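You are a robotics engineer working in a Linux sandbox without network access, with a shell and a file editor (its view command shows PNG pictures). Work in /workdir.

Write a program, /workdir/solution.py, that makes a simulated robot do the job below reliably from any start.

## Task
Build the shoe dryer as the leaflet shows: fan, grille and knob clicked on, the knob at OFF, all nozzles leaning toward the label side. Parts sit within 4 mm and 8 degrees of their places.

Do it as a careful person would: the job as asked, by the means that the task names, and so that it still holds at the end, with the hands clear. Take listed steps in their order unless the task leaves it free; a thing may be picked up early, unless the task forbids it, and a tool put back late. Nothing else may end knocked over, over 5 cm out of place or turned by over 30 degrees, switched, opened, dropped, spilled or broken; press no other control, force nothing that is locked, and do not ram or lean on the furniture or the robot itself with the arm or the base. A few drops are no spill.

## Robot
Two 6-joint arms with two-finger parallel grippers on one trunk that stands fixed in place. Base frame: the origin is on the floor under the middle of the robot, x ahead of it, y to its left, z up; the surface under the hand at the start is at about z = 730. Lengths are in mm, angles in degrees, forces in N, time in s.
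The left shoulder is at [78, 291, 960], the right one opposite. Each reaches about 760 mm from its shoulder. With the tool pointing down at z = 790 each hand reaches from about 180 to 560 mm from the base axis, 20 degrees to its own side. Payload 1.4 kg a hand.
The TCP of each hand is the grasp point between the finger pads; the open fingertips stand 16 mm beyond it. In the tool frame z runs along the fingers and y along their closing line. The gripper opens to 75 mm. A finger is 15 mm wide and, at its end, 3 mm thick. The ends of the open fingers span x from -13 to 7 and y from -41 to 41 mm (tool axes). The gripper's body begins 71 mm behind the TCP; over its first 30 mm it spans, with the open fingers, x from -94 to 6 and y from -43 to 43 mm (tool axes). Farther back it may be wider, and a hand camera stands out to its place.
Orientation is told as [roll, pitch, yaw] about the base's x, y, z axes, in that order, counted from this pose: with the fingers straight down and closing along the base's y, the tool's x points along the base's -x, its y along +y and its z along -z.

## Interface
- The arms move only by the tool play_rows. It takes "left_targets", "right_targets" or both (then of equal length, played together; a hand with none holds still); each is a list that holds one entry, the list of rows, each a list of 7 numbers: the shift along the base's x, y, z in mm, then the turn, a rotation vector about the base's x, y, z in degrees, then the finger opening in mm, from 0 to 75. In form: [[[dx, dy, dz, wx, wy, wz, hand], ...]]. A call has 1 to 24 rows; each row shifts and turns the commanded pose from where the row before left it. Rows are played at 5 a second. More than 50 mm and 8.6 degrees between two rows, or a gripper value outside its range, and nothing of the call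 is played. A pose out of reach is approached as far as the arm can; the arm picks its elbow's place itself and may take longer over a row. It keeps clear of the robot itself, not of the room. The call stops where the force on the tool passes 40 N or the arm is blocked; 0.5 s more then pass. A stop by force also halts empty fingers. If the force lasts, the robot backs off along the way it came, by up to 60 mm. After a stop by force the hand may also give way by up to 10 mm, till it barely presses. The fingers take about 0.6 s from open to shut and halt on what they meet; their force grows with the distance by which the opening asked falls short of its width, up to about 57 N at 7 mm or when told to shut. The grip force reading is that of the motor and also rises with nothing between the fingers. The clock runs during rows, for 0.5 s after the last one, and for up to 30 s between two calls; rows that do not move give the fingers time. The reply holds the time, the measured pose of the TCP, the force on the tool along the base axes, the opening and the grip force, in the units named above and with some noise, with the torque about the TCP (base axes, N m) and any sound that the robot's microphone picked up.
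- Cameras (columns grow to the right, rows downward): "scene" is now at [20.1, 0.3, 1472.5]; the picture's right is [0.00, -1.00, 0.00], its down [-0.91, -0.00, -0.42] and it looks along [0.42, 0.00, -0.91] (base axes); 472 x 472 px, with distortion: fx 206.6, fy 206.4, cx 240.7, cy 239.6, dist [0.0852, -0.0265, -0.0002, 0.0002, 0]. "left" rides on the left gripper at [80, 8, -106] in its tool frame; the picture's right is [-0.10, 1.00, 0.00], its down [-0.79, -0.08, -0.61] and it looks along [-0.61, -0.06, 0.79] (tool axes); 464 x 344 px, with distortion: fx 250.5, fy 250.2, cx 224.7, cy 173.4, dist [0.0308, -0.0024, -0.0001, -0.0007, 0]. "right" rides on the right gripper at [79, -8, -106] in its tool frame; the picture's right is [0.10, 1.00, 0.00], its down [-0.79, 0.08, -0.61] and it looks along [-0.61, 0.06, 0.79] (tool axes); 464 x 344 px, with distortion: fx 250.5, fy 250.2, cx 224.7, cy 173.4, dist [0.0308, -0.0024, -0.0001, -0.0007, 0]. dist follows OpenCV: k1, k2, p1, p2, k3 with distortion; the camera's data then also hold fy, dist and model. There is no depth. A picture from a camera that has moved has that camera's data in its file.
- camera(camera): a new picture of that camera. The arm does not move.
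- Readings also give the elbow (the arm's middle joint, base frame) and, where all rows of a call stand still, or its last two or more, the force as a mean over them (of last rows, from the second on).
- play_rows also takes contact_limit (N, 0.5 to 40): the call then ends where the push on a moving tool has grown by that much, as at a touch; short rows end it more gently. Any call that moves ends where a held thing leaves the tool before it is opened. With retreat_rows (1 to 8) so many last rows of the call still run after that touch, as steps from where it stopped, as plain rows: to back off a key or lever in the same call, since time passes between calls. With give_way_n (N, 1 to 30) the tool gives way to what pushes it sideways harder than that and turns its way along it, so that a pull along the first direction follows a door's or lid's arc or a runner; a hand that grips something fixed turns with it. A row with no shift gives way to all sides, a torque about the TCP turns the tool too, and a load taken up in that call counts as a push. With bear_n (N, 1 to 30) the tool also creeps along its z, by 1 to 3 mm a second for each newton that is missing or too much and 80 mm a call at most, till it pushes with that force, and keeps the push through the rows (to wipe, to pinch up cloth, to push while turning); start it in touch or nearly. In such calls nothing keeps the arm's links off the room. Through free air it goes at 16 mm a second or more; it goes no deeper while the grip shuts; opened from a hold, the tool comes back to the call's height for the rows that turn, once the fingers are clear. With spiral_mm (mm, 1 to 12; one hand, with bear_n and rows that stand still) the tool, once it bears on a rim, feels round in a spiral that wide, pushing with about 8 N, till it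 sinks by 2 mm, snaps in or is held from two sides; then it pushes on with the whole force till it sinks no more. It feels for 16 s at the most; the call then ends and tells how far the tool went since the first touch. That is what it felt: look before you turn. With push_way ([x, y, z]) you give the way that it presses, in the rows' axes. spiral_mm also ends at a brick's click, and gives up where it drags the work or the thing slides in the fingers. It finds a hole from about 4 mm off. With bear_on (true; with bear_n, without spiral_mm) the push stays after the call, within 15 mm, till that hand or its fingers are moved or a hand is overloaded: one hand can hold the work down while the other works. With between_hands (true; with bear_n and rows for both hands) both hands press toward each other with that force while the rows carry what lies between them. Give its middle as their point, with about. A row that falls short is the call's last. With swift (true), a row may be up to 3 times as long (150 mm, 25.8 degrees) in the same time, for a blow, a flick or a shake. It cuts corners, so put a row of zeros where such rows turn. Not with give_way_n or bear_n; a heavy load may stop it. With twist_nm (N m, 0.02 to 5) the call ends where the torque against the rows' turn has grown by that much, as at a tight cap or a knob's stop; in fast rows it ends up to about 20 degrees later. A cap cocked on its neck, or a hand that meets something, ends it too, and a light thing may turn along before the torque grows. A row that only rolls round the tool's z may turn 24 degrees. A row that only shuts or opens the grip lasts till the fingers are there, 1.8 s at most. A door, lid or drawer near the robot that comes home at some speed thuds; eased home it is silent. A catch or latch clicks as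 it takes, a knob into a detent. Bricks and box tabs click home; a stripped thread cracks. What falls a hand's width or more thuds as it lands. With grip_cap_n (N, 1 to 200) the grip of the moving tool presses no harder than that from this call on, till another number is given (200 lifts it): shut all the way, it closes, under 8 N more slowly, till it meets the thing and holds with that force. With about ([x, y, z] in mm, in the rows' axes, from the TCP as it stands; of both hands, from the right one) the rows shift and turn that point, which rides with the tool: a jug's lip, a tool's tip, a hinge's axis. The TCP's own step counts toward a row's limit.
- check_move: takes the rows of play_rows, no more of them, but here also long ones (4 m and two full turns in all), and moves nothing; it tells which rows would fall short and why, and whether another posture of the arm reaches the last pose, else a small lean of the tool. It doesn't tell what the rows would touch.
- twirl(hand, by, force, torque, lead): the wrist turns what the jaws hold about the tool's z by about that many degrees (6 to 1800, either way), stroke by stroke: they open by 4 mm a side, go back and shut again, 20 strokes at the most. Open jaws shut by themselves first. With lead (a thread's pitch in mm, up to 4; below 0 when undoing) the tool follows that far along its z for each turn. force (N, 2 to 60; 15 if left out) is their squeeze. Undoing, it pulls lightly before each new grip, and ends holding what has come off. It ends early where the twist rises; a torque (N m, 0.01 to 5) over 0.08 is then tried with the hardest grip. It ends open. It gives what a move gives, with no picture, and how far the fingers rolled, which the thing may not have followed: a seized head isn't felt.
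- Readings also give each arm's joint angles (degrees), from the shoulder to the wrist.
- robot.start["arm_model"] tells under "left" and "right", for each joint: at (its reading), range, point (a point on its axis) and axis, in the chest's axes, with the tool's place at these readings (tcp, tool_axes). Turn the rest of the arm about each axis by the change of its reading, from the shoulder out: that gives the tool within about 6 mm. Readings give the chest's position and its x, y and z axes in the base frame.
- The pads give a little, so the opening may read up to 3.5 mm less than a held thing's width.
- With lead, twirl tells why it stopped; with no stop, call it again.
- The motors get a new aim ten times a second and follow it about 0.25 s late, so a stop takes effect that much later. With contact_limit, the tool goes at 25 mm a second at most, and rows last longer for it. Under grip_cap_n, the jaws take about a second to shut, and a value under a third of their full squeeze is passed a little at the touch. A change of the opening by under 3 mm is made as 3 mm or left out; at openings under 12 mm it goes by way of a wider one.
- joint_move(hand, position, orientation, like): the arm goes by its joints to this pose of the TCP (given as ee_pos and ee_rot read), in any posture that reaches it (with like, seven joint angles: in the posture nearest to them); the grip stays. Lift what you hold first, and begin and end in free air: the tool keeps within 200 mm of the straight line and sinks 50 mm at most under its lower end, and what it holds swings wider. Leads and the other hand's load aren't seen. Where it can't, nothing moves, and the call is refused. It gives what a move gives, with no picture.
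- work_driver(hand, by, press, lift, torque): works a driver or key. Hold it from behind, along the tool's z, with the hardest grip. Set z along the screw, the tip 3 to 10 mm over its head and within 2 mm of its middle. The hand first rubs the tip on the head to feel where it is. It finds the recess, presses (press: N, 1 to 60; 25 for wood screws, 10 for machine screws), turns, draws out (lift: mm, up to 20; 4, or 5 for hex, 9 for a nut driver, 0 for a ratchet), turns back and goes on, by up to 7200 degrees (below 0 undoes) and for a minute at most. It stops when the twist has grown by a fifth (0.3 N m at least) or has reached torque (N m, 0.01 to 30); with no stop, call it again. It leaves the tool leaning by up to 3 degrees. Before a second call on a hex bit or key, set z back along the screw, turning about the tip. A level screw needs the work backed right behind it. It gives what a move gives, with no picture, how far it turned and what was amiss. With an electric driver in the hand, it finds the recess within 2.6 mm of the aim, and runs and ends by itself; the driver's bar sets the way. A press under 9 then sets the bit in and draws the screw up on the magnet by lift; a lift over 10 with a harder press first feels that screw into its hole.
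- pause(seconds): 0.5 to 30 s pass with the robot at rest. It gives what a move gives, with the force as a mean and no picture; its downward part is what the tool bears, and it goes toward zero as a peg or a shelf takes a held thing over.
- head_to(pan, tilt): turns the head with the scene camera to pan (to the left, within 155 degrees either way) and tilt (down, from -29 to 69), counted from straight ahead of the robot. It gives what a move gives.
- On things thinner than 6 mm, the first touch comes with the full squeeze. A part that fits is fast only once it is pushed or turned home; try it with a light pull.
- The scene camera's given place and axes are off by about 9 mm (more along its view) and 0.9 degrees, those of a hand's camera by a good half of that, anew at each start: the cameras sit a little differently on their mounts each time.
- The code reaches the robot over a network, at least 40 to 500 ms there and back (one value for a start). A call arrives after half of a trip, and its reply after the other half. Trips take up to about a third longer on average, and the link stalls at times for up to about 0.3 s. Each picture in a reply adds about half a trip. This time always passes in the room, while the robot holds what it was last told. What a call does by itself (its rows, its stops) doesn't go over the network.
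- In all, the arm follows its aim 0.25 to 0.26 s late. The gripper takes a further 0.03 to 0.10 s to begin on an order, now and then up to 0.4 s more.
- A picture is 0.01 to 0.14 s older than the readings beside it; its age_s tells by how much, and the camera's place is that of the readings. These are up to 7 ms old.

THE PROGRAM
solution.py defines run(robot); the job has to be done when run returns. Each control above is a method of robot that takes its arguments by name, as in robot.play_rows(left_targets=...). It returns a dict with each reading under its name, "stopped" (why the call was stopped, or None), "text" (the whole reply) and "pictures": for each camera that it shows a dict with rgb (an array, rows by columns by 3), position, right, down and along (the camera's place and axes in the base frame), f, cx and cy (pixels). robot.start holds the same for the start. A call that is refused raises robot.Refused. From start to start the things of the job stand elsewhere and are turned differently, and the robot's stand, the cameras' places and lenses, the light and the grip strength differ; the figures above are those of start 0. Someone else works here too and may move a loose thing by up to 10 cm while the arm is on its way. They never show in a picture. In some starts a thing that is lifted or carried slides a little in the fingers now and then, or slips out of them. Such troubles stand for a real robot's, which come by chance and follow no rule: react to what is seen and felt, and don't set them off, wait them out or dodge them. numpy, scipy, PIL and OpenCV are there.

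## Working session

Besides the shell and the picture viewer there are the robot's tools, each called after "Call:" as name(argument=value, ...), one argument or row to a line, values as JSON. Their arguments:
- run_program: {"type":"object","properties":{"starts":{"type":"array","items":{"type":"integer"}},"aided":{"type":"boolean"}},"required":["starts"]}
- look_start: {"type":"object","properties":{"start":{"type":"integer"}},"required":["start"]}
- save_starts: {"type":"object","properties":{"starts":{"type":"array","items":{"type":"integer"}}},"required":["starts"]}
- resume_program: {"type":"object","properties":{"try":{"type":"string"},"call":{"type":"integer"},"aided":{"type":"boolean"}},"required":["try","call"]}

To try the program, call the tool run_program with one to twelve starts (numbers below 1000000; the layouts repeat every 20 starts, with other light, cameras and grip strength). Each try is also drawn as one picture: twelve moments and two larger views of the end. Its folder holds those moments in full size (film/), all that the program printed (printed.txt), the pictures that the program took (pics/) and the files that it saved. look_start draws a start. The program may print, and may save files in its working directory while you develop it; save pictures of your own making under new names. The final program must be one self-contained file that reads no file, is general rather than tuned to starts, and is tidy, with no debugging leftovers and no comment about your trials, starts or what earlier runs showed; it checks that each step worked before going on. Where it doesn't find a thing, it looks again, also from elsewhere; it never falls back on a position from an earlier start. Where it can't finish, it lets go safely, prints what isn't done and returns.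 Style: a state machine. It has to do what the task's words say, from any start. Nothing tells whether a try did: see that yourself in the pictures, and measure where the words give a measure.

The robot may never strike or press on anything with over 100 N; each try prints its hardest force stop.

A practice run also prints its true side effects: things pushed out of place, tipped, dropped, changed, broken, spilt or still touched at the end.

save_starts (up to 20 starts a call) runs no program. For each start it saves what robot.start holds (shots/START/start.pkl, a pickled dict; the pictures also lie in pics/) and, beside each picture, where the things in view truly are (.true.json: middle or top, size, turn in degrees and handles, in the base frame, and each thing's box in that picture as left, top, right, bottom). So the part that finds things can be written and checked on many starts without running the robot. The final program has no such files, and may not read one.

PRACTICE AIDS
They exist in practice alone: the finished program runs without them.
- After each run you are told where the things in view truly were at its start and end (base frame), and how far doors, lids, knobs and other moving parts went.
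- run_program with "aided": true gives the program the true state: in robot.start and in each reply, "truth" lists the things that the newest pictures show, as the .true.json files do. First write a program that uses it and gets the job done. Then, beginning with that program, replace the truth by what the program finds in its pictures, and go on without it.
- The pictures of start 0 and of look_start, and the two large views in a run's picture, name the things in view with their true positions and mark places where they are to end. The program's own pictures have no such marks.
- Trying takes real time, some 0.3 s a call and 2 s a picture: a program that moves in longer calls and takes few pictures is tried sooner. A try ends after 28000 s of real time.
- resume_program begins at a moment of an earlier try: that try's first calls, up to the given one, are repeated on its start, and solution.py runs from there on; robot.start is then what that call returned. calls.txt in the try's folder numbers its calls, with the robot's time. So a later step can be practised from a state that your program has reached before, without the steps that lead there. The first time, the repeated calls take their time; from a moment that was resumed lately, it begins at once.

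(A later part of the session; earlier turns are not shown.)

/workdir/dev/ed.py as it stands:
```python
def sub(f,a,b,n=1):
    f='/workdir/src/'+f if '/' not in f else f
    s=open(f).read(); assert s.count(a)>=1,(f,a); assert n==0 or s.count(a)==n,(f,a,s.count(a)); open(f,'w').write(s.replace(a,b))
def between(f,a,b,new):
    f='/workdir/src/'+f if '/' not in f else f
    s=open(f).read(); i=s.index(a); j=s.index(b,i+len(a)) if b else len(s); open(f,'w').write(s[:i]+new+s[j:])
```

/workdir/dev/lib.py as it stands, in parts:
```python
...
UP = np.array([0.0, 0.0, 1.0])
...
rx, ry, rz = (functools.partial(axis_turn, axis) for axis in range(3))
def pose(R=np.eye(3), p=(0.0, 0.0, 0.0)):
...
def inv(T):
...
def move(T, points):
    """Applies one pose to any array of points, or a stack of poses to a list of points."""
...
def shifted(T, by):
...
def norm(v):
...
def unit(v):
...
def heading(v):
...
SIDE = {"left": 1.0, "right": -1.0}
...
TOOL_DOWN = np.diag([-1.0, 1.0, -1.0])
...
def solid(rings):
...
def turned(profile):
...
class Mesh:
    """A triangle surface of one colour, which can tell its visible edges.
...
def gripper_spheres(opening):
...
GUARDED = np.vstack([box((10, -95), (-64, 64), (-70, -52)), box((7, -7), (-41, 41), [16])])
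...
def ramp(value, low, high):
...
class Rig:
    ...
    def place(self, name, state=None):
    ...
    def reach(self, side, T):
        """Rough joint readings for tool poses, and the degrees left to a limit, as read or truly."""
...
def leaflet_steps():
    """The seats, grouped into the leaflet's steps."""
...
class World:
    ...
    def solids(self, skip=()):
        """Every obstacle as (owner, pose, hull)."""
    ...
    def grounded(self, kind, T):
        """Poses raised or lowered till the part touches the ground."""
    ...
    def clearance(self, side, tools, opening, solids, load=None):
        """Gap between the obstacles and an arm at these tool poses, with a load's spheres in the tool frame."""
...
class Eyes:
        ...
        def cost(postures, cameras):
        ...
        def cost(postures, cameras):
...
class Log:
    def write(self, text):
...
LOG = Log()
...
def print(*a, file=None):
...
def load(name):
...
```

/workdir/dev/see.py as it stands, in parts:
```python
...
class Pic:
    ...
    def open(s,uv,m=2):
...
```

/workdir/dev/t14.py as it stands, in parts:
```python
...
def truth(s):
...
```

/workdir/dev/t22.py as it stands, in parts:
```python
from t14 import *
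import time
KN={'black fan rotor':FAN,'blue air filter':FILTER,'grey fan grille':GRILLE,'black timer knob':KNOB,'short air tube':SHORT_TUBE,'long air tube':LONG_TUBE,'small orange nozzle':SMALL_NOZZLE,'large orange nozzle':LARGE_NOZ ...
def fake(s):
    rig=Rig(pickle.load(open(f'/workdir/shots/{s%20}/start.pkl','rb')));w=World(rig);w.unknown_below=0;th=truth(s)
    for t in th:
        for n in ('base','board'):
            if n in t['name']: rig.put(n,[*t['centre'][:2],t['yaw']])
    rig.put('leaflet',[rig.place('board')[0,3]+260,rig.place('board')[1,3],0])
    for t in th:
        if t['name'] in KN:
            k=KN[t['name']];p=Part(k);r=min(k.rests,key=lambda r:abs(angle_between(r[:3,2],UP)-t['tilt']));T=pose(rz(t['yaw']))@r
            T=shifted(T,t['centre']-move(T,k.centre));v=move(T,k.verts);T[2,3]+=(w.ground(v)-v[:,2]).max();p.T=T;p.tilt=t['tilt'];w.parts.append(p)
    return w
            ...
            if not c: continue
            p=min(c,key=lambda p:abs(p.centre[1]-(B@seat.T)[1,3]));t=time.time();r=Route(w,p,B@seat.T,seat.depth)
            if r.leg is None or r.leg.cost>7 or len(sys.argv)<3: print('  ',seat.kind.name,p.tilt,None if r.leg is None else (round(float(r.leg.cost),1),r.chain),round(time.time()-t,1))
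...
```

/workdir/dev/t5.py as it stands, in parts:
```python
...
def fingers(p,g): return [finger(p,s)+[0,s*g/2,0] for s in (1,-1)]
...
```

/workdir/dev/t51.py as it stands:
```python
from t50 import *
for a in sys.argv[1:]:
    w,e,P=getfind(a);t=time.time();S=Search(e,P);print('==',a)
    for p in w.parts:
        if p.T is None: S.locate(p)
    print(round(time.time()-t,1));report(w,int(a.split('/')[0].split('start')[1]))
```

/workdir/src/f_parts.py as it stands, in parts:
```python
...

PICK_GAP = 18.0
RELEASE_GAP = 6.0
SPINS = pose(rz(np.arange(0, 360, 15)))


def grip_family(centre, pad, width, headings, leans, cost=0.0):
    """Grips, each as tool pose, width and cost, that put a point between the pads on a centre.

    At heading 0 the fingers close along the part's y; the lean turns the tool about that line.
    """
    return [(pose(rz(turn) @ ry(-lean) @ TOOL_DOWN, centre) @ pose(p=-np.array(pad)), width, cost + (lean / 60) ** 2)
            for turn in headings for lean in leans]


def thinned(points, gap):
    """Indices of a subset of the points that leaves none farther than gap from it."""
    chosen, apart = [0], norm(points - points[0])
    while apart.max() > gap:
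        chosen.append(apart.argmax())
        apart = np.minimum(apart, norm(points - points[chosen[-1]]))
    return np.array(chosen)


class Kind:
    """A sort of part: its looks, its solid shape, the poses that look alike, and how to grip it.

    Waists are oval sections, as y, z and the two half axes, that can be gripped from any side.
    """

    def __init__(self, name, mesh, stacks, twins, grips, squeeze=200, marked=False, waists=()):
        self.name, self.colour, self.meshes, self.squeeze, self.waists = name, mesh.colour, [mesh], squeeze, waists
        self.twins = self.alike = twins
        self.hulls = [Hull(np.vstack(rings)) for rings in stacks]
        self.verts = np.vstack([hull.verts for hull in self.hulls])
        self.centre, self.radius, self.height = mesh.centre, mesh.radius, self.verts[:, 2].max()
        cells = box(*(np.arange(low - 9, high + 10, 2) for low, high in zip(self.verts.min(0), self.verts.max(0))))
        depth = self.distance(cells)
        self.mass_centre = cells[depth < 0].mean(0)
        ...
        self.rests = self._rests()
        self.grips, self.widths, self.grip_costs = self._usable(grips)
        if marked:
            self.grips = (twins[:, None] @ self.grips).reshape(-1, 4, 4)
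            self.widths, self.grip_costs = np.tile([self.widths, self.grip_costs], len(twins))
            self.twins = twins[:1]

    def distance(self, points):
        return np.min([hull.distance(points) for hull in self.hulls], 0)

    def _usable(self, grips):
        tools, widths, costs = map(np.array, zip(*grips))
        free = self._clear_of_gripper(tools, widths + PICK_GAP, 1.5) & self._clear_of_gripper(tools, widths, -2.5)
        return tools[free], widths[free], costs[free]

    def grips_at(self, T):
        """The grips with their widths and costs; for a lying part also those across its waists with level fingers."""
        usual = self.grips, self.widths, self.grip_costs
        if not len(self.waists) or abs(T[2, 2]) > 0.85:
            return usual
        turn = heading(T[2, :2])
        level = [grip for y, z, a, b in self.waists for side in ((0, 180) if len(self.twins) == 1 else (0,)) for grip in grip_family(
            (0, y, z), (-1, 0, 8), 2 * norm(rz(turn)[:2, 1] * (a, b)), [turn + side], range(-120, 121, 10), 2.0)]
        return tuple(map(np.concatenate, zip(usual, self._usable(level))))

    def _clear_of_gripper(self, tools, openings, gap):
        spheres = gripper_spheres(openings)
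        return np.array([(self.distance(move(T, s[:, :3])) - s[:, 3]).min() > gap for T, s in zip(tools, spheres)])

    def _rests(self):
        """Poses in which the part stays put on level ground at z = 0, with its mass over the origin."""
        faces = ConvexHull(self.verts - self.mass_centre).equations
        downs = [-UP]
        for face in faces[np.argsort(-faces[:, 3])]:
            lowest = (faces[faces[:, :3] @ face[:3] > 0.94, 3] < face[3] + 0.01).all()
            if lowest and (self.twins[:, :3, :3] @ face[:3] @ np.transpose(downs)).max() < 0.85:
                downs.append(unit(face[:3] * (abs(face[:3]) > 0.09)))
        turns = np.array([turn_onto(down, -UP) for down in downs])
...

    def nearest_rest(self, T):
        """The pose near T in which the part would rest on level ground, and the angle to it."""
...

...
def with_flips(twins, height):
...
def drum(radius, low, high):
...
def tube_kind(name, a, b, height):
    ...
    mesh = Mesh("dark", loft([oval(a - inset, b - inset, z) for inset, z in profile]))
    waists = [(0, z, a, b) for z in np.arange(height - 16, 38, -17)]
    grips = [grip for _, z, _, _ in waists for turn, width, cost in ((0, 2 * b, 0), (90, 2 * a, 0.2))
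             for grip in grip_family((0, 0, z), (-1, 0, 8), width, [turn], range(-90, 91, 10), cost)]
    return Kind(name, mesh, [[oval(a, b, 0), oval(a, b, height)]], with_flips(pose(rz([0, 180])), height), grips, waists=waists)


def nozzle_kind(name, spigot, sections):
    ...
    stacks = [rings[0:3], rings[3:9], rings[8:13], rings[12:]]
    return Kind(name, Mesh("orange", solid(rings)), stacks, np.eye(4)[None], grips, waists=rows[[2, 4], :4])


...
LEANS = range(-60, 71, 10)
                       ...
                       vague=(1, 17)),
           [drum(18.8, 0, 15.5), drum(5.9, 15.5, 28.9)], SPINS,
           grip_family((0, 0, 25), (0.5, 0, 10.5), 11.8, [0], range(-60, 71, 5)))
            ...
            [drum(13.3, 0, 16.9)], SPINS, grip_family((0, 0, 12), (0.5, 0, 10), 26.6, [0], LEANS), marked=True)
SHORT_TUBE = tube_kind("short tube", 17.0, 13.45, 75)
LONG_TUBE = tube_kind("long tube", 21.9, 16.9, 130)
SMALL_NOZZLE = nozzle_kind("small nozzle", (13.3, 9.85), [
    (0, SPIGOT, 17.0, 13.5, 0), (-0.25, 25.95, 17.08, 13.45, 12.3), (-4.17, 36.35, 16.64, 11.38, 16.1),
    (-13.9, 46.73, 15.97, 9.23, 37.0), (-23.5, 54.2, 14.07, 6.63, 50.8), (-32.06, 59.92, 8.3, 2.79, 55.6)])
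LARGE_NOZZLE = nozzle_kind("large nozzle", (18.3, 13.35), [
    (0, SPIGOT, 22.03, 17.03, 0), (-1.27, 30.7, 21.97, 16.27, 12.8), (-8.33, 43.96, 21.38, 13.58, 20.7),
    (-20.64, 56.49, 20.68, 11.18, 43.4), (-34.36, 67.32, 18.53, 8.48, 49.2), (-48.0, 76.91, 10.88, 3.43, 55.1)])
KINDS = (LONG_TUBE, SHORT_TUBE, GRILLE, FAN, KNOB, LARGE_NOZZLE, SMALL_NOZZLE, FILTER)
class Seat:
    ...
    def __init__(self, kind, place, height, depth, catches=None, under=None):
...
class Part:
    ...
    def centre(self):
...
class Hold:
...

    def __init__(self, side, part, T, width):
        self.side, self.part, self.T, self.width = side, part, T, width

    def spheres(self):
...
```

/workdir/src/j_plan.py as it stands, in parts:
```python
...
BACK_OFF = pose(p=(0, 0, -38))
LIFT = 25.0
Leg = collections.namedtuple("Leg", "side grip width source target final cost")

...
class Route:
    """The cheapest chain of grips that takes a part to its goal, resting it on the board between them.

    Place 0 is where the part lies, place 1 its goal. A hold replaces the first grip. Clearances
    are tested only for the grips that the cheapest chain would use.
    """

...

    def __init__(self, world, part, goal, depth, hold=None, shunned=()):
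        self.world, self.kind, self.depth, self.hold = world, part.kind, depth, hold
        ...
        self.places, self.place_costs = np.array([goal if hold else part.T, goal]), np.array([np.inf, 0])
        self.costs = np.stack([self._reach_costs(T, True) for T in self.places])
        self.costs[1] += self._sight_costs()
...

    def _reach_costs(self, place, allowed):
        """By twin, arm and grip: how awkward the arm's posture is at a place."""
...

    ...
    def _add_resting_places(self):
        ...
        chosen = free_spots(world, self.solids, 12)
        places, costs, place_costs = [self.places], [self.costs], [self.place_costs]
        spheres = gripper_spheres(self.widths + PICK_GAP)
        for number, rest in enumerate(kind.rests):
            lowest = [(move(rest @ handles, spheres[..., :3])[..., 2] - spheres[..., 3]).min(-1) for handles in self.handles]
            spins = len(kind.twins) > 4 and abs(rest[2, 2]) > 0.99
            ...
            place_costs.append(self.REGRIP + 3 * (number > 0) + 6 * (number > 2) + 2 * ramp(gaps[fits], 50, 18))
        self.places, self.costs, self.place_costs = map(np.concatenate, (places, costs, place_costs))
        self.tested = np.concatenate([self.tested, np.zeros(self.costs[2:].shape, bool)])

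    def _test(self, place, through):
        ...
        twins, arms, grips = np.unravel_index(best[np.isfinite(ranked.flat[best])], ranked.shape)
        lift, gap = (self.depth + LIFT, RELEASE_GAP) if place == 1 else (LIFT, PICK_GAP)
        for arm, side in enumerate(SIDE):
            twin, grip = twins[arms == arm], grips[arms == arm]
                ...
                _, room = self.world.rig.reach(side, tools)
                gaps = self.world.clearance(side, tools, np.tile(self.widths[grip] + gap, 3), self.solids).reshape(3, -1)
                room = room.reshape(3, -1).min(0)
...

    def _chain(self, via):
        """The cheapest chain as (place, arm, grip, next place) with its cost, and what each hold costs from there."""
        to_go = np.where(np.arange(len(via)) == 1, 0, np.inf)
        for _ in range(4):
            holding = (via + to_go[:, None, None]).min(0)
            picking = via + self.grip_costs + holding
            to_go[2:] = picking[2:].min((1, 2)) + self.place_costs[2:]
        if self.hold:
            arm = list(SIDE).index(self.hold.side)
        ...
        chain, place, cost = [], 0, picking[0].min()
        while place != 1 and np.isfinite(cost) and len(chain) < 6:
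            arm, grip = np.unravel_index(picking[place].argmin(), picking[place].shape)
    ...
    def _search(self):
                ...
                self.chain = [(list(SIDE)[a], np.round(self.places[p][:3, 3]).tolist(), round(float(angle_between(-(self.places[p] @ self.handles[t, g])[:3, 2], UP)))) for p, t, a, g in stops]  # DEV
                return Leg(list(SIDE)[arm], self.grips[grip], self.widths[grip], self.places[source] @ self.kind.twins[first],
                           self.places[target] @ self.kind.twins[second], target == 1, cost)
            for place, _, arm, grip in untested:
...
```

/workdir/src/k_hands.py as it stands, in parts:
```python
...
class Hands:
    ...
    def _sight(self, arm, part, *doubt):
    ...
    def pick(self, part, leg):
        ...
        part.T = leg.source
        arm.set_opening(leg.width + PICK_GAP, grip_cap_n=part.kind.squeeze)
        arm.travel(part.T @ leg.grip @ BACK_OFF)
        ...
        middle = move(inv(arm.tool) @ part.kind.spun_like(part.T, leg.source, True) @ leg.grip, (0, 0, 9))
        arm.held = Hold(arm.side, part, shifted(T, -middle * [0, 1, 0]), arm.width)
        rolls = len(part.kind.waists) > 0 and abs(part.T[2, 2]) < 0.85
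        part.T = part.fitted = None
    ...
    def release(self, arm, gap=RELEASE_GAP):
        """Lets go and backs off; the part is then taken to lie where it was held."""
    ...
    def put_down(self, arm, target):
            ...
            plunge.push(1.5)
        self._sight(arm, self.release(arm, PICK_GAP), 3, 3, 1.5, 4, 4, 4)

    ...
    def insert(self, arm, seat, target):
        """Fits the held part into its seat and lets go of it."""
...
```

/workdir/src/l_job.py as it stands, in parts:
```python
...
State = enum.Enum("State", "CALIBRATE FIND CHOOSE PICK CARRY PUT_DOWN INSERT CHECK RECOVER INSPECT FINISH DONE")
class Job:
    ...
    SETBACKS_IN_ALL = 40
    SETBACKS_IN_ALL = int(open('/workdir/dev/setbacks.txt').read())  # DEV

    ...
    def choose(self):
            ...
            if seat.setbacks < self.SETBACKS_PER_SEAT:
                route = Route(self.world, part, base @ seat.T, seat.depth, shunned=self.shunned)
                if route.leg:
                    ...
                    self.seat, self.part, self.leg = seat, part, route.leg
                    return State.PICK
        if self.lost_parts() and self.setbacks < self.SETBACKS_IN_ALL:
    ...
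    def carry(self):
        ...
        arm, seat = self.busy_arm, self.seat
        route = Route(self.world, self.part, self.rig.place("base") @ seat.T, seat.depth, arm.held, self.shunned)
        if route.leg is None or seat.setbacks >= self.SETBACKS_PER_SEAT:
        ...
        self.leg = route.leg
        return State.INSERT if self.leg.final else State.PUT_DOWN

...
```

```bash
cd /workdir && cat > /tmp/e1.py <<'E'
import sys;sys.path.insert(0,'/workdir/dev')
from ed import *
sub('f_parts.py','''PICK_GAP = 18.0
''','''PICK_GAP = 18.0
NARROW_GAP = 10.0
''')
sub('f_parts.py','''SPINS = pose(rz(np.arange(0, 360, 15)))

''','''SPINS = pose(rz(np.arange(0, 360, 15)))


class Grips(collections.namedtuple("Grips", "tools widths gaps costs")):
    """Tool poses in a part's frame, each with the part's width, how much wider the fingers open, and a cost."""

    def only(self, which):
        return Grips(*(column[which] for column in self))

    def joined(self, *others):
        return Grips(*map(np.concatenate, zip(self, *others)))

''')
between('f_parts.py','    """Grips, each as tool pose','def thinned','''    """Grips that put a point between the pads on a centre, as rows for Grips.

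    At heading 0 the fingers close along the part's y; the lean turns the tool about that line.
    """
    return [(pose(rz(turn) @ ry(-lean) @ TOOL_DOWN, centre) @ pose(p=-np.array(pad)), width, PICK_GAP, cost + (lean / 60) ** 2)
            for turn in headings for lean in leans]


''')
sub('f_parts.py','''    def __init__(self, name, mesh, stacks, twins, grips, squeeze=200, marked=False, waists=()):
        self.name, self.colour, self.meshes, self.squeeze, self.waists = name, mesh.colour, [mesh], squeeze, waists
''','''    def __init__(self, name, mesh, stacks, twins, waists, grips, squeeze=200, marked=False):
        self.name, self.colour, self.meshes, self.squeeze, self.waists = name, mesh.colour, [mesh], squeeze, np.array(waists)
''')
between('f_parts.py','        self.grips, self.widths, self.grip_costs = self._usable(grips)','    def _rests','''        if marked:
            grips, self.twins = [(twin @ tool, *rest) for twin in twins for tool, *rest in grips], twins[:1]
        self.grips = self.usable(Grips(*map(np.array, zip(*grips))))

    def distance(self, points):
        return np.min([hull.distance(points) for hull in self.hulls], 0)

    def usable(self, grips):
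        """The grips in which the part is clear of the open gripper, and touches only the pads of the closed one."""
        for share, margin in ((1, 1.5), (0, -2.5)):
            spheres = gripper_spheres(grips.widths + share * grips.gaps)
            gaps = [(self.distance(move(T, s[:, :3])) - s[:, 3]).min() for T, s in zip(grips.tools, spheres)]
            grips = grips.only(np.array(gaps) > margin)
        return grips

    def grips_at(self, T):
        """The usual grips; for a lying part also those across its waists with level fingers."""
        if abs(T[2, 2]) > 0.85 or len(self.twins) >= len(SPINS):
            return self.grips
        turn = heading(T[2, :2])
        level = [grip for y, z, a, b in self.waists for side in ((0, 180) if len(self.twins) == 1 else (0,)) for grip in grip_family(
            (0, y, z), (-1, 0, 8), 2 * norm(rz(turn)[:2, 1] * (a, b)), [turn + side], range(-120, 121, 10), 2.0)]
        return self.grips.joined(self.usable(Grips(*map(np.array, zip(*level)))))

    def spare_grips(self, count=60000):
        """Grips across the waists from all ways, with the fingers barely open, down to a hold by their very tips."""
        rng = np.random.default_rng(0)
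        y, z, a, b = rng.choice(self.waists, count).T
        ways, depths = unit(rng.normal(size=(count, 3))), rng.uniform(7, 16 + b / 4)
        closing = unit(np.cross(ways, UP)) * rng.choice([-1, 1], (count, 1))
        tools = pose(np.stack([np.cross(closing, ways), closing, ways], -1), np.c_[0 * y, y, z] - ways * depths[:, None])
        return Grips(rng.choice(self.twins, count) @ tools, 2 * norm(closing[:, :2] * np.c_[a, b]),
                     np.full(count, NARROW_GAP), 2.5 + 4 * ramp(depths, 11, 20))

''')
sub('f_parts.py','with_flips(pose(rz([0, 180])), height), grips, waists=waists)','with_flips(pose(rz([0, 180])), height), waists, grips)')
sub('f_parts.py','np.eye(4)[None], grips, waists=rows[[2, 4], :4])','np.eye(4)[None], rows[[2, 4], :4], grips)')
between('f_parts.py','           [drum(18.8, 0, 15.5), drum(5.9','SHORT_TUBE =','''           [drum(18.8, 0, 15.5), drum(5.9, 15.5, 28.9)], SPINS, [(0, 24, 5.9, 5.9), (0, 8, 18.8, 18.8)],
           grip_family((0, 0, 25), (0.5, 0, 10.5), 11.8, [0], range(-60, 71, 5)))
FILTER = Kind("filter", Mesh("blue", turned([(0, 0), (21.4, 0), (22.4, 2.5), (22.4, 12.5), (21.4, 15), (0, 15)])),
              [drum(22.4, 0, 15)], with_flips(SPINS, 15), [(0, 9, 22.4, 22.4)],
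              grip_family((0, 0, 13.5), (0.5, 0, 11), 44.8, [0], LEANS), squeeze=8)
GRILLE = Kind("grille", Mesh("dark", turned([(0, 17), (26, 17), (26, 0), (28.6, 0), (28.6, 19), (0, 19)])),
              [drum(28.6, 0, 19)], SPINS, [(0, 11, 28.6, 28.6)], grip_family((0, 0, 12), (0, 0, 9), 57, [0], LEANS))
KNOB = Kind("knob", Mesh("dark", turned([(0, 0), (13.3, 0), (13.3, 11), (12.9, 16.9), (0, 16.9)])),
            [drum(13.3, 0, 16.9)], SPINS, [(0, 10, 13.3, 13.3)], grip_family((0, 0, 12), (0.5, 0, 10), 26.6, [0], LEANS), marked=True)
''')
sub('f_parts.py','''    def __init__(self, side, part, T, width):
        self.side, self.part, self.T, self.width = side, part, T, width
''','''    def __init__(self, side, part, T, width, gap):
        self.side, self.part, self.T, self.width, self.gap = side, part, T, width, gap

    def grip(self):
        return Grips(inv(self.T)[None], [self.width], [self.gap], [0])
''')
# planner
sub('j_plan.py','"side grip width source target final cost"','"side grip width gap source target final cost"')
between('j_plan.py','    def __init__(self, world, part, goal, depth, hold=None','        self.costs = np.stack','''    def __init__(self, world, part, goal, depth, hold=None, shunned=(), spare=False):
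        self.world, self.kind, self.depth, self.hold = world, part.kind, depth, hold
        self.solids = world.solids([part])
        self.places, self.place_costs = np.array([goal if hold else part.T, goal]), np.array([np.inf, 0])
        grips = part.kind.grips_at(self.places[0])
        grips = grips.joined(*(self._spare_grips(T) for T in self.places[bool(hold):] if spare), *([hold.grip()] if hold else []))
        self.grips, self.widths, self.gaps, self.grip_costs = grips
        self.handles = self.kind.twins[:, None] @ self.grips
''')
sub('j_plan.py','''    def _reach_costs(self, place, allowed):''','''    def _spare_grips(self, place):
        """Some of the part's spare grips that an arm can take freely at a place."""
        spare, found = self.kind.spare_grips(), []
        spare = spare.only(move(place @ spare.tools, GUARDED[:8] * (1, 0.7, 1))[..., 2].min(1) > self.world.rig.level)
        for side in SIDE:
            tools = place @ spare.tools
            grips = spare.only(np.flatnonzero((self.world.rig.reach(side, tools)[1] > 3) & (tools[:, 2, 2] < 0.1))[:1500])
            if len(grips.tools):
                gaps = np.min([self.world.clearance(side, place @ grips.tools @ shift, grips.widths + grips.gaps, self.solids) - needed
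                               for shift, needed in ((np.eye(4), 0.5), (BACK_OFF, 6))], 0)
                grips = self.kind.usable(grips.only(np.flatnonzero(gaps > 0)[:200]))
                found.append(grips.only(np.argsort(grips.costs + np.arange(len(grips.costs)) / 30)[:60]))
        return spare.only(slice(0)).joined(*found)

    def _reach_costs(self, place, allowed):''')
sub('j_plan.py','spheres = gripper_spheres(self.widths + PICK_GAP)','spheres = gripper_spheres(self.widths + self.gaps)')
sub('j_plan.py','''        lift, gap = (self.depth + LIFT, RELEASE_GAP) if place == 1 else (LIFT, PICK_GAP)
''','''        lift, openings = (self.depth + LIFT, self.widths + RELEASE_GAP) if place == 1 else (LIFT, self.widths + self.gaps)
''')
sub('j_plan.py','np.tile(self.widths[grip] + gap, 3)','np.tile(openings[grip], 3)')
sub('j_plan.py','''                return Leg(list(SIDE)[arm], self.grips[grip], self.widths[grip], self.places[source] @ self.kind.twins[first],
                           self.places[target] @ self.kind.twins[second], target == 1, cost)''','''                return Leg(list(SIDE)[arm], self.grips[grip], self.widths[grip], self.gaps[grip],
                           self.places[source] @ self.kind.twins[first], self.places[target] @ self.kind.twins[second], target == 1, cost)''')
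open('/workdir/src/j_plan.py','a').write('''

def next_leg(*task):
    """The first leg of the cheapest route, with spare grips where the usual ones do badly."""
    routes = [Route(*task)]
    if routes[0].leg is None or routes[0].leg.cost > 2 * Route.REGRIP + 2:
        routes.append(Route(*task, spare=True))
    CHAINS[:] = [(round(float(route.leg.cost), 1), route.chain) if route.leg else None for route in routes]  # DEV
    return min((route.leg for route in routes if route.leg), key=lambda leg: leg.cost, default=None)


CHAINS = []  # DEV
''')
sub('k_hands.py','leg.width + PICK_GAP','leg.width + leg.gap',2)
sub('k_hands.py','-middle * [0, 1, 0]), arm.width)','-middle * [0, 1, 0]), arm.width, leg.gap)')
sub('k_hands.py','rolls = len(part.kind.waists) > 0 and abs(part.T[2, 2]) < 0.85','rolls = abs(part.T[2, 2]) < 0.85 or leg.gap < PICK_GAP')
sub('k_hands.py','self.release(arm, PICK_GAP)','self.release(arm, hold.gap)')
between('l_job.py','                route = Route(self.world, part, base @ seat.T','                    return State.PICK','''                self.leg = next_leg(self.world, part, base @ seat.T, seat.depth, None, self.shunned)
                print('  ', seat.kind.name, CHAINS)  # DEV
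                if self.leg:
                    self.seat, self.part = seat, part
''')
between('l_job.py','        route = Route(self.world, self.part, self.rig','        return State.INSERT','''        leg = next_leg(self.world, self.part, self.rig.place("base") @ seat.T, seat.depth, arm.held, self.shunned)
        print('   carry', CHAINS, file=LOG)  # DEV
        if leg is None or seat.setbacks >= self.SETBACKS_PER_SEAT:
            return State.FINISH
        self.leg = leg
''')
between('/workdir/dev/t22.py',"            p=min(c,key","            p.T=B@","""            p=min(c,key=lambda p:abs(p.centre[1]-(B@seat.T)[1,3]));t=time.time();leg=next_leg(w,p,B@seat.T,seat.depth,None,())
            if leg is None or leg.cost>float(os.environ.get('C',7)) or len(CHAINS)>1: print('  ',seat.kind.name,p.tilt,CHAINS,round(time.time()-t,1))
""")
sub('/workdir/dev/t22.py','import time','import time,os')
sub('/workdir/dev/t22.py',"    for t in th:\n        for n in ('base','board'):","    for t in [t for t in truth(s%20+0) if 'board' in t['name']]+th:\n        for n in ('base','board'):")
E
python3 /tmp/e1.py; python3 build.py; cd dev; cat t14.py | head -20; time C=14 python3 t22.py 6 8 9 13 17 19 | sed 's/\.0,/,/g; s/\.0\]/]/g'
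```

```text
from sh import *
def truth(s):
    th=[]
    for c in ('scene','left','right'):
        for t in json.load(open(f'/workdir/shots/{s%20}/pics/000_{c}.true.json'))['things']:
            if not any(u['name']==t['name'] and u['centre']==t['centre'] for u in th): th.append(t)
    return th
def about(c):
    A=np.eye(6);A[:3,3:]=np.radians(np.array([[0,-c[2],c[1]],[c[2],0,-c[0]],[-c[1],c[0],0]]));return A
if __name__=='__main__':
  ALL={}
  for run in ('012_start3','012_start8','012_start16','012_start19'):
    rig,white,P=load_survey(run);rng=np.random.default_rng(0);O=[]
    for i,p in enumerate(P):
        for n in ('base','board'):
            T=inv(p.T)@rig.place(n);ms=FIXTURES[n].meshes[:1];oth=[(FIXTURES['base'].meshes[0],inv(p.T)@rig.place('base'))] if n=='board' else []
            M=Match(p,ms,T,2,oth)
            if len(M.points)<(80 if n=='board' else 120) and p.camera!='scene': continue
            A=about(M.points.mean(0));D=A@spread(4,4,4,.7,.7,.7)@A.T
            f=Fit([(p,np.eye(4),oth,.01)],ms,search_pose(p,ms,T,D,rng),D,(8,6,4,3,2,2),T)
layout 6
   knob 87 [None, None] 9.5
layout 8
   small nozzle 0 [None, None] 11.8
   large nozzle 0 [(21.7, [('right', [492, -381, 740], 10), ('right', [368, 158, 750], 53), ('left', [368, 158, 750], 27), ('left', [603, -45, 900], 90)]), (21, [('right', [492, -381, 740], 10), ('right', [368, 158, 750], 53), ('left', [368, 158, 750], 17), ('left', [603, -45, 900], 73)])] 11.9
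layout 9
   short tube 90 [None, (15.6, [('right', [739, -265, 743], 41), ('right', [360, -130, 740], 54), ('right', [360, -130, 740], 10), ('right', [495, -88, 784], 10)])] 9.7
layout 13
   short tube 90 [None, (7.6, [('left', [687, 271, 743], 32), ('left', [495, 128, 784], 69)])] 6.6
   small nozzle 0 [None, None] 10.0
   large nozzle 70 [None, None] 9.0
   large nozzle 0 [None, None] 9.3
layout 17
   knob 85 [None, (15.1, [('left', [310, -172, 743], 53), ('left', [360, 170, 740], 39), ('left', [360, 170, 740], 20), ('left', [493, -24, 800], 20)])] 16.5
   large nozzle 128 [(41.2, [('right', [440, -511, 813], 5), ('right', [373, -72, 823], 5), ('left', [373, -72, 823], 65), ('left', [370, -87, 750], 3), ('left', [370, -87, 750], 43), ('left', [363, 119, 740], 20), ('right', [363, 119, 740], 50), ('right', [580, -35, 900], 50)]), (23.1, [('right', [440, -511, 813], 22), ('right', [360, -8, 750], 52), ('left', [360, -8, 750], 43), ('left', [363, 119, 740], 20), ('right', [363, 119, 740], 50), ('right', [580, -35, 900], 50)])] 15.2
layout 19
   long tube 90 [None, (10.7, [('left', [753, 160, 747], 35), ('left', [580, -75, 784], 78)])] 8.8
   large nozzle 128 [(20.7, [('left', [510, 412, 813], 65), ('left', [370, -77, 750], 3), ('left', [370, -77, 750], 53), ('left', [365, -111, 740], 10), ('right', [365, -111, 740], 30), ('right', [580, -185, 900], 30)]), (20.7, [('left', [510, 412, 813], 65), ('left', [370, -77, 750], 3), ('left', [370, -77, 750], 53), ('left', [365, -111, 740], 10), ('right', [365, -111, 740], 30), ('right', [580, -185, 900], 30)])] 11.1
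real	2m49.755s
user	3m44.980s
sys	0m7.822s
```

```bash
cd /workdir/dev && cat > t48.py <<'E'
from t36 import *
import lib,collections
def why(w,p,goal,depth):
    r=Route(w,p,goal,depth,None,(),True)
    print('  ',p.kind.name,p.centre.round(),'up',p.T[2,:3].round(2),'z',p.T[:3,2].round(2),'goal',goal[:3,3].round(),len(r.grips))
    if r.leg: print('   ok',round(r.leg.cost,1),r.chain);return
    sp=p.kind.spare_grips()
    for place,name in ((0,'src'),(1,'goal')):
        P=r.places[place];print('    ',name,'spare',len(r._spare_grips(P).tools),'finite',np.isfinite(r.costs[place]).sum(),'tested',(np.isfinite(r.costs[place])&r.tested[place]).sum())
        for side in SIDE:
            T=P@sp.tools;ok=np.flatnonzero((w.rig.reach(side,T)[1]>3)&(T[:,2,2]<.1))[:1500]
            if not len(ok): continue
            g=p.kind.usable(sp.only(ok));T=P@g.tools
            if not len(T): print('       ',side,len(ok),'none usable');continue
            gaps=np.array([w.clearance(side,t,g.widths+10,r.solids) for t in (T,T@BACK_OFF)]);m=np.minimum(gaps[0],gaps[1]-5.5)
            print('       ',side,len(ok),'usable',len(T),'free',(m>.5).sum())
            for i in np.argsort(-m)[:2]:
                tools=np.array([T[i],T[i]@BACK_OFF]);op=g.widths[i]+10
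                own=[(round(float(w.clearance(side,tools,op,[s]).min()),1),s[0] if isinstance(s[0],str) else s[0].kind.name) for s in r.solids];fl=round(float(w.clearance(side,tools,op,[]).min()),1)
                print('          ',round(m[i],1),T[i,:3,2].round(2),T[i,:3,1].round(2),gaps[:,i].round(1),'lift room',w.rig.reach(side,shifted(T[i],(25+depth*place)*UP))[1].round(),'floor',fl,[o for o in sorted(set(own)) if o[0]<min(fl,6)][:2])
if __name__=='__main__':
  for a in sys.argv[1:]:
    if '/' in a:
        job=lib.load('/workdir/runs/'+a);w=job.world;B=job.rig.place('base');seat=next(s for s in job.seats if s.part is None)
        for p in w.parts:
            if p.kind is seat.kind and p.fitted is None: why(w,p,B@seat.T,seat.depth) if p.T is not None else print('lost')
        continue
    a,kind=a.split(':');w=fake(int(a));B=w.rig.place('base');print('layout',a)
    for step in leaflet_steps():
        for seat in step:
            c=[p for p in w.parts if p.kind is seat.kind and p.fitted is None]
            if not c: continue
            p=min(c,key=lambda p:abs(p.centre[1]-(B@seat.T)[1,3]))
            if kind in p.kind.name: why(w,p,B@seat.T,seat.depth)
            p.T=B@seat.T;p.fitted=seat.T
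E
python3 t48.py 6:knob "8:small n" | sed 's/\.0,/,/g; s/\.0\]/]/g'
```

```text
layout 6
   knob [264. -34. 743.] up [0.79 0.61 0.  ] z [-0.33  0.94  0.  ] goal [456.  31. 800.] 626
     src spare 120 finite 196 tested 43
        left 1500 usable 1500 free 84
           8.4 [ 0.15  0.02 -0.99] [0.93 0.33 0.14] [ 8.4 16. ] lift room 45.0 floor 12.8 []
           7.8 [ 0.09  0.37 -0.92] [0.92 0.33 0.22] [ 7.8 22.9] lift room 10.0 floor 9.1 []
        right 1500 usable 1500 free 67
           7.8 [ 0.09  0.37 -0.92] [0.92 0.33 0.22] [ 7.8 22.9] lift room 9.0 floor 9.1 []
           6.7 [-0.    0.48 -0.88] [0.93 0.33 0.18] [ 6.7 34.5] lift room 13.0 floor 9.8 []
     goal spare 120 finite 421 tested 133
        left 1500 usable 1500 free 784
           12.2 [ 0.08 -0.02 -1.  ] [0.22 0.98 0.  ] [12.2 39.1] lift room 7.0 floor 60.0 []
           11.7 [ 0.15 -0.08 -0.99] [0.49 0.87 0.  ] [11.7 38.1] lift room 23.0 floor 60.0 []
        right 1500 usable 1500 free 817
           12.2 [-0.02  0.07 -1.  ] [0.97 0.24 0.  ] [12.2 39.1] lift room 8.0 floor 60.0 []
           12.2 [ 0.08 -0.05 -1.  ] [-0.51 -0.86  0.  ] [12.2 39. ] lift room 11.0 floor 60.0 []
layout 8
   small nozzle [ 416. -287.  772.] up [-0. -0.  1.] z [-0.  0.  1.] goal [ 437. -124.  845.] 374
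   ok 2.7 [('right', [407, -290, 741], 10), ('right', [437, -124, 845], 10)]
   small nozzle [407. 139. 771.] up [-0. -0.  1.] z [-0.  0.  1.] goal [ 653. -132.  845.] 349
     src spare 107 finite 255 tested 0
        left 1500 usable 418 free 171
           27.3 [ 0.38 -0.03 -0.92] [ 0.07  1.   -0.  ] [27.3 60. ] lift room 51.0 floor 38.3 []
           27.3 [-0.12 -0.03 -0.99] [-0.24  0.97 -0.  ] [27.3 51.6] lift room 30.0 floor 38.3 []
        right 1500 usable 583 free 240
           27.8 [ 0.59  0.12 -0.8 ] [-0.2   0.98 -0.  ] [27.8 44.5] lift room 39.0 floor 37.8 []
           27.2 [ 0.64 -0.04 -0.76] [-0.06 -1.    0.  ] [27.2 38.9] lift room 4.0 floor 33.5 []
     goal spare 26 finite 26 tested 0
        left 1302 usable 415 free 0
           -18.5 [ 0.59 -0.69 -0.42] [0.76 0.65 0.  ] [-16.5 -13. ] lift room -3.0 floor 60.0 [(-16.5, 'long tube'), (5.8, 'short tube')]
           -19.0 [ 0.62 -0.68 -0.4 ] [0.74 0.67 0.  ] [-17.9 -13.5] lift room 4.0 floor 60.0 [(-17.9, 'long tube'), (5.7, 'short tube')]
        right 1500 usable 172 free 87
           12.4 [ 0.21  0.78 -0.59] [ 0.96 -0.26  0.  ] [12.4 41.9] lift room -1.0 floor 60.0 []
           10.3 [ 0.25  0.95 -0.21] [-0.97  0.26  0.  ] [10.3 35.4] lift room 17.0 floor 60.0 []
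```

```bash
cd /workdir && cat > /tmp/e1.py <<'E'
import sys;sys.path.insert(0,'/workdir/dev')
from ed import *
sub('f_parts.py','Waists are oval sections, as y, z and the two half axes, that can be gripped from any side.','Waists are oval sections, as y, z, the two half axes and the tilt, that can be gripped from any side.')
sub('f_parts.py','''        level = [grip for y, z, a, b in self.waists for side in ((0, 180) if len(self.twins) == 1 else (0,)) for grip in grip_family(
            (0, y, z), (-1, 0, 8), 2 * norm(rz(turn)[:2, 1] * (a, b)), [turn + side], range(-120, 121, 10), 2.0)]''',
'''        turns = [turn, turn + 180] if len(self.twins) == 1 else [turn]
        level = [grip for y, z, a, b, tilt in self.waists if tilt < 20
                 for grip in grip_family((0, y, z), (-1, 0, 8), 2 * norm(rz(turn)[:2, 1] * (a, b)), turns, range(-120, 121, 10), 2.0)]''')
between('f_parts.py','        y, z, a, b = rng.choice(self.waists','    def _rests','''        y, z, a, b, tilt = rng.choice(self.waists, count).T
        ways, depths = unit(rng.normal(size=(count, 3))), rng.uniform(7, 16 + b / 4)
        closing = unit(np.cross(ways, UP)) * rng.choice([-1, 1], (count, 1))
        tools = pose(np.stack([np.cross(closing, ways), closing, ways], -1), -ways * depths[:, None])
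        return Grips(rng.choice(self.twins, count) @ pose(rx(tilt), np.c_[0 * y, y, z]) @ tools, 2 * norm(closing[:, :2] * np.c_[a, b]),
                     np.full(count, NARROW_GAP), 2.5 + 4 * ramp(depths, 11, 20) + tilt / 25)

''')
sub('f_parts.py','waists = [(0, z, a, b) for z in','waists = [(0, z, a, b, 0) for z in')
sub('f_parts.py','for _, z, _, _ in waists for turn','for _, z, *_ in waists for turn')
sub('f_parts.py','''    return Kind(name, Mesh("orange", solid(rings)), stacks, np.eye(4)[None], rows[[2, 4], :4], grips)''','''    waists = np.c_[rows[:, :4], heading(np.gradient(rows[:, :2], axis=0)) - 90][2:11:2]
    return Kind(name, Mesh("orange", solid(rings)), stacks, np.eye(4)[None], waists, grips)''')
sub('f_parts.py','[(0, 24, 5.9, 5.9), (0, 8, 18.8, 18.8)]','[(0, 24, 5.9, 5.9, 0), (0, 8, 18.8, 18.8, 0)]')
sub('f_parts.py','[(0, 9, 22.4, 22.4)]','[(0, 9, 22.4, 22.4, 0)]')
sub('f_parts.py','[(0, 11, 28.6, 28.6)]','[(0, 11, 28.6, 28.6, 0)]')
sub('f_parts.py','[(0, 10, 13.3, 13.3)]','[(0, 10, 13.3, 13.3, 0)]')
E
python3 /tmp/e1.py; python3 build.py; cd dev; python3 -c "
from t22 import *
print(SMALL_NOZZLE.waists,LARGE_NOZZLE.waists)
for k in KINDS: print(k.name,len(k.grips.tools),k.rests[:,2,:3].round(2).tolist())
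"; python3 t48.py "8:small n" | sed 's/\.0,/,/g; s/\.0\]/]/g'; sed -n 95,135p ../src/z_dev.py
```

```text
[[  0.01  22.29  17.14  13.82   2.17]
 [ -0.92  29.44  16.97  12.86  15.5 ]
 [ -4.17  36.35  16.64  11.38  34.37]
 [-10.37  43.46  16.25   9.95  45.43]
 [-17.28  49.57  15.58   8.45  51.08]] [[ -0.23  25.7   22.08  16.88   7.9 ]
 [ -2.96  35.32  21.8   15.45  24.16]
 [ -8.33  43.96  21.38  13.58  38.17]
 [-16.19  52.44  20.96  11.94  46.23]
 [-25.18  60.3   20.29  10.4   50.91]]
long tube 159 [[-0.0, -0.0, 1.0], [-0.0, 1.0, 0.0]]
short tube 76 [[-0.0, -0.0, 1.0], [-0.0, 1.0, 0.0]]
grille 14 [[-0.0, -0.0, 1.0], [-0.0, -0.0, -1.0], [-0.79, -0.61, 0.0]]
fan 13 [[-0.0, -0.0, 1.0], [-0.57, -0.44, -0.69], [-0.79, -0.61, 0.0], [-0.0, -0.0, -1.0]]
knob 336 [[-0.0, -0.0, 1.0], [-0.0, -0.0, -1.0], [0.79, 0.61, 0.0]]
large nozzle 202 [[-0.0, -0.0, 1.0], [-0.0, -0.73, -0.69], [-0.0, 0.89, 0.46], [-0.99, 0.1, 0.0], [0.99, 0.1, 0.0], [-0.0, 0.82, -0.57]]
small nozzle 216 [[-0.0, -0.0, 1.0], [-0.0, 0.92, 0.4], [-0.0, -0.75, -0.66], [-0.99, 0.14, 0.0], [-0.0, 0.83, -0.56]]
filter 14 [[-0.0, -0.0, 1.0], [0.61, 0.79, 0.0]]
layout 8
   small nozzle [ 416. -287.  772.] up [-0. -0.  1.] z [-0.  0.  1.] goal [ 437. -124.  845.] 456
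   ok 2.7 [('right', [407, -290, 741], 10), ('right', [437, -124, 845], 10)]
   small nozzle [407. 139. 771.] up [-0. -0.  1.] z [-0.  0.  1.] goal [ 653. -132.  845.] 400
   ok 4.9 [('right', [397, 138, 740], 46), ('right', [653, -132, 845], 46)]
    module.__dict__.update({k: v for k, v in globals().items() if not k.startswith('__')})
    pickle.dump(obj, open(name, 'wb'))


def note(job):
    robot = ROBOT[0]
    print(robot.calls, job.state.name, max(a.reply['time_s'] for a in job.arms.values()), file=LOG)
    if job.state.name in ('FIND', 'CHOOSE', 'INSERT', 'PUT_DOWN', 'INSPECT'):
        twin = copy.copy(job)
        twin.refused, twin.pictures = None, strip(job.pictures)
        for a in job.arms.values():
            a.reply = {k: v for k, v in a.reply.items() if k != 'pictures'}
        save(twin, 'state%d.pkl' % robot.calls)


def dump(job, pictures):
    save((job.world, job.eyes.white, strip(pictures)), 'find%d.pkl' % ROBOT[0].calls)


class Unpickler(pickle.Unpickler):
    def find_class(self, module, name):
        return globals()[name] if name in globals() and not module.startswith(('numpy', 'scipy', 'builtins')) else super().find_class(module, name)


def load(name):
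    return Unpickler(open(name, 'rb')).load()


def resumed(robot):
    ROBOT[:] = [robot]
    name, *more = open('/workdir/dev/resume.txt').read().split() or ['']
    if name and robot.start['time_s'] > 0:
        job = load('/workdir/runs/' + name)
        job.refused = robot.Refused
        revive(job.pictures, job.eyes.white)
        if more:
            exec(open('/workdir/dev/' + more[0]).read(), dict(globals(), job=job))
        else:
            job.run()
        return True
# DEV}
```

```bash
cd /workdir && cat > /tmp/e1.py <<'E'
import sys;sys.path.insert(0,'/workdir/dev')
from ed import *
sub('j_plan.py','''        for number, rest in enumerate(kind.rests):
''','''        for number, rest in enumerate(kind.rests_like(-self.hold.T[2] if self.hold else self.places[0, 2])):
''')
sub('f_parts.py','''    def nearest_rest(self, T):''','''    def rests_like(self, up):
        """The rests; those of a round part rolled so that a given side of it is up."""
        rolls = heading(self.rests[:, 2]) - heading(up)
        return self.rests @ pose(rz(rolls * (len(self.alike) >= len(SPINS))))

    def nearest_rest(self, T):''')
E
python3 /tmp/e1.py; python3 build.py dev; cd dev;  C=14 python3 t22.py 6 | sed 's/\.0,/,/g; s/\.0\]/]/g'; cat setbacks.txt
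```

```text
layout 6
   knob 87 [None, None] 9.4
8
```

```bash
cd /workdir/dev && cat > /tmp/a.py <<'E'
import sys;sys.path.insert(0,'/workdir/dev')
from t22 import *
w=fake(6);B=w.rig.place('base');seat=leaflet_steps()[2][0];p=[p for p in w.parts if p.kind is KNOB][0]
r=Route(w,p,B@seat.T,10,None,(),True)
ok=np.isfinite(r.costs).any((1,2))
print(p.T[2].round(2),KNOB.rests_like(p.T[2])[:,2].round(2))
for z in (1,-1,0):
    i=np.flatnonzero(abs(r.places[:,2,2]-z)<.1);i=i[i>1];g=ok[i].any(0);print(z,len(i),g.sum(),(g&ok[0]).sum(),(g&ok[1]).sum(),(g&ok[0]&r.tested[0].any((0,1))).sum())
g=np.flatnonzero(ok[0]&r.tested[0].any((0,1)));print(len(g));print(np.c_[g,(p.T@r.grips[g])[:,:3,2],r.grips[g][:,2,2],r.gaps[g]].round(2)[:50])
E
python3 /tmp/a.py
```

```text
[  0.79   0.61   0.   743.19] [[ 0.    0.    1.    0.  ]
 [ 0.    0.   -1.   16.9 ]
 [ 0.79  0.61  0.   13.19]]
1 240 277 0 185 0
-1 240 0 0 0 0
0 252 130 119 0 39
43
[[386.     0.09   0.11  -0.99   0.07  10.  ]
 [387.     0.14   0.26  -0.95   0.2   10.  ]
 [388.     0.21   0.25  -0.94   0.17  10.  ]
 [389.     0.24   0.17  -0.96   0.08  10.  ]
 [390.     0.03  -0.    -1.    -0.01  10.  ]
 [391.     0.08   0.37  -0.93   0.32  10.  ]
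 [392.     0.02   0.13  -0.99   0.12  10.  ]
 [393.     0.02   0.21  -0.98   0.19  10.  ]
 [394.     0.02   0.18  -0.98   0.16  10.  ]
 [398.     0.17   0.25  -0.95   0.18  10.  ]
 [399.     0.2    0.41  -0.89   0.32  10.  ]
 [404.     0.07  -0.    -1.    -0.02  10.  ]
 [406.     0.19   0.3   -0.93   0.22  10.  ]
 [409.     0.23   0.    -0.97  -0.07  10.  ]
 [410.     0.     0.29  -0.96   0.27  10.  ]
 [411.     0.25   0.18  -0.95   0.08  10.  ]
 [412.     0.06   0.39  -0.92   0.35  10.  ]
 [418.     0.07   0.02  -1.    -0.    10.  ]
 [419.     0.1    0.36  -0.93   0.3   10.  ]
 [420.     0.15   0.29  -0.94   0.23  10.  ]
 [424.     0.24   0.07  -0.97  -0.02  10.  ]
 [426.     0.09   0.08  -0.99   0.05  10.  ]
 [427.     0.06  -0.08  -1.    -0.09  10.  ]
 [434.     0.18   0.34  -0.92   0.26  10.  ]
 [437.     0.06  -0.05  -1.    -0.06  10.  ]
 [443.     0.2   -0.24  -0.95  -0.29  10.  ]
 [446.     0.07   0.46  -0.89   0.41  10.  ]
 [448.     0.14   0.26  -0.95   0.2   10.  ]
 [449.     0.21   0.25  -0.94   0.17  10.  ]
 [450.     0.02   0.13  -0.99   0.12  10.  ]
 [452.     0.02   0.18  -0.98   0.16  10.  ]
 [455.     0.02   0.21  -0.98   0.19  10.  ]
 [460.     0.04   0.57  -0.82   0.52  10.  ]
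 [465.     0.08   0.37  -0.93   0.32  10.  ]
 [474.     0.17   0.25  -0.95   0.18  10.  ]
 [475.     0.2    0.41  -0.89   0.32  10.  ]
 [476.     0.19   0.3   -0.93   0.22  10.  ]
 [478.    -0.02   0.39  -0.92   0.38  10.  ]
 [481.     0.     0.29  -0.96   0.27  10.  ]
 [483.     0.06   0.39  -0.92   0.35  10.  ]
 [488.    -0.04   0.5   -0.87   0.48  10.  ]
 [500.     0.15   0.29  -0.94   0.23  10.  ]
 [504.     0.1    0.36  -0.93   0.3   10.  ]]
```

```bash
cd /workdir && cat > /tmp/e1.py <<'E'
import sys;sys.path.insert(0,'/workdir/dev')
from ed import *
between('f_parts.py','    def rests_like(self, up):','    def nearest_rest','''    def rests_like(self, up):
        """The rests; those of a round part rolled so that a given side of it is up.

        A round part that is far from upright gets one more: tipped so little that it falls flat.
        """
        if len(self.alike) < len(SPINS):
            return self.rests
        tipped = pose(ry(40), (0, 0, -(self.verts @ ry(40)[2]).min()))
        rests = np.array([*self.rests, tipped] if up[2] < 0.6 else self.rests)
        return rests @ pose(rz(heading(rests[:, 2]) - heading(up)))

''')
sub('j_plan.py','''    Place 0 is where the part lies, place 1 its goal. A hold replaces the first grip. Clearances
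    are tested only for the grips that the cheapest chain would use.''','''    Place 0 is where the part lies, place 1 its goal. A chain ends there, or at a fixed cost where
    the part is let fall flat. A hold replaces the first grip. Clearances are tested only for the
    grips that the cheapest chain would use.''')
sub('j_plan.py','''        self.places, self.place_costs = np.array([goal if hold else part.T, goal]), np.array([np.inf, 0])
''','''        self.places = np.array([goal if hold else part.T, goal])
        self.place_costs, self.ends = np.array([np.inf, 0]), np.array([False, True])
''')
sub('j_plan.py','''        places, costs, place_costs = [self.places], [self.costs], [self.place_costs]
''','''        places, costs, place_costs, ends = [self.places], [self.costs], [self.place_costs], [self.ends]
''')
sub('j_plan.py','''        self.places, self.costs, self.place_costs = map(np.concatenate, (places, costs, place_costs))
''','''            ends.append(np.full(fits.sum(), number == len(kind.rests)))
        self.places, self.costs, self.place_costs, self.ends = map(np.concatenate, (places, costs, place_costs, ends))
''')
sub('j_plan.py','''        to_go = np.where(np.arange(len(via)) == 1, 0, np.inf)
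''','''        to_go = np.where(self.ends, self.place_costs, np.inf)
''')
sub('j_plan.py','''            to_go[2:] = picking[2:].min((1, 2)) + self.place_costs[2:]
''','''            to_go = self.place_costs + np.where(self.ends, 0, picking.min((1, 2)))
''')
sub('j_plan.py','while place != 1 and np.isfinite(cost)','while not self.ends[place] and np.isfinite(cost)')
sub('k_hands.py','''        self._sight(arm, self.release(arm, hold.gap), 3, 3, 1.5, 4, 4, 4)''','''        part = self.release(arm, hold.gap)
        part.T = self.world.grounded(part.kind, part.kind.nearest_rest(part.T)[0])
        self._sight(arm, part, 3, 3, 1.5, 4, 4, 4)''')
E
python3 /tmp/e1.py; python3 build.py dev; cd dev;  C=14 python3 t22.py 6 17| sed 's/\.0,/,/g; s/\.0\]/]/g'
```

```text
layout 6
   knob 87 [None, (21.8, [('left', [267, -42, 743], 18), ('left', [331, 249, 749], 34)])] 16.1
layout 17
   knob 85 [None, (15.2, [('left', [310, -172, 743], 53), ('left', [360, 170, 740], 39), ('left', [360, 170, 740], 20), ('left', [493, -24, 800], 20)])] 16.6
   large nozzle 128 [(41.2, [('right', [440, -511, 813], 5), ('right', [373, -72, 823], 5), ('left', [373, -72, 823], 65), ('left', [370, -87, 750], 3), ('left', [370, -87, 750], 43), ('left', [363, 119, 740], 20), ('right', [363, 119, 740], 50), ('right', [580, -35, 900], 50)]), (23.4, [('right', [440, -511, 813], 11), ('right', [350, -7, 750], 53), ('left', [350, -7, 750], 43), ('left', [363, 119, 740], 20), ('right', [363, 119, 740], 50), ('right', [580, -35, 900], 50)])] 13.4
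```

```bash
cd /workdir && echo 10 > dev/setbacks.txt && python3 build.py dev
```

```text
(no output)
```

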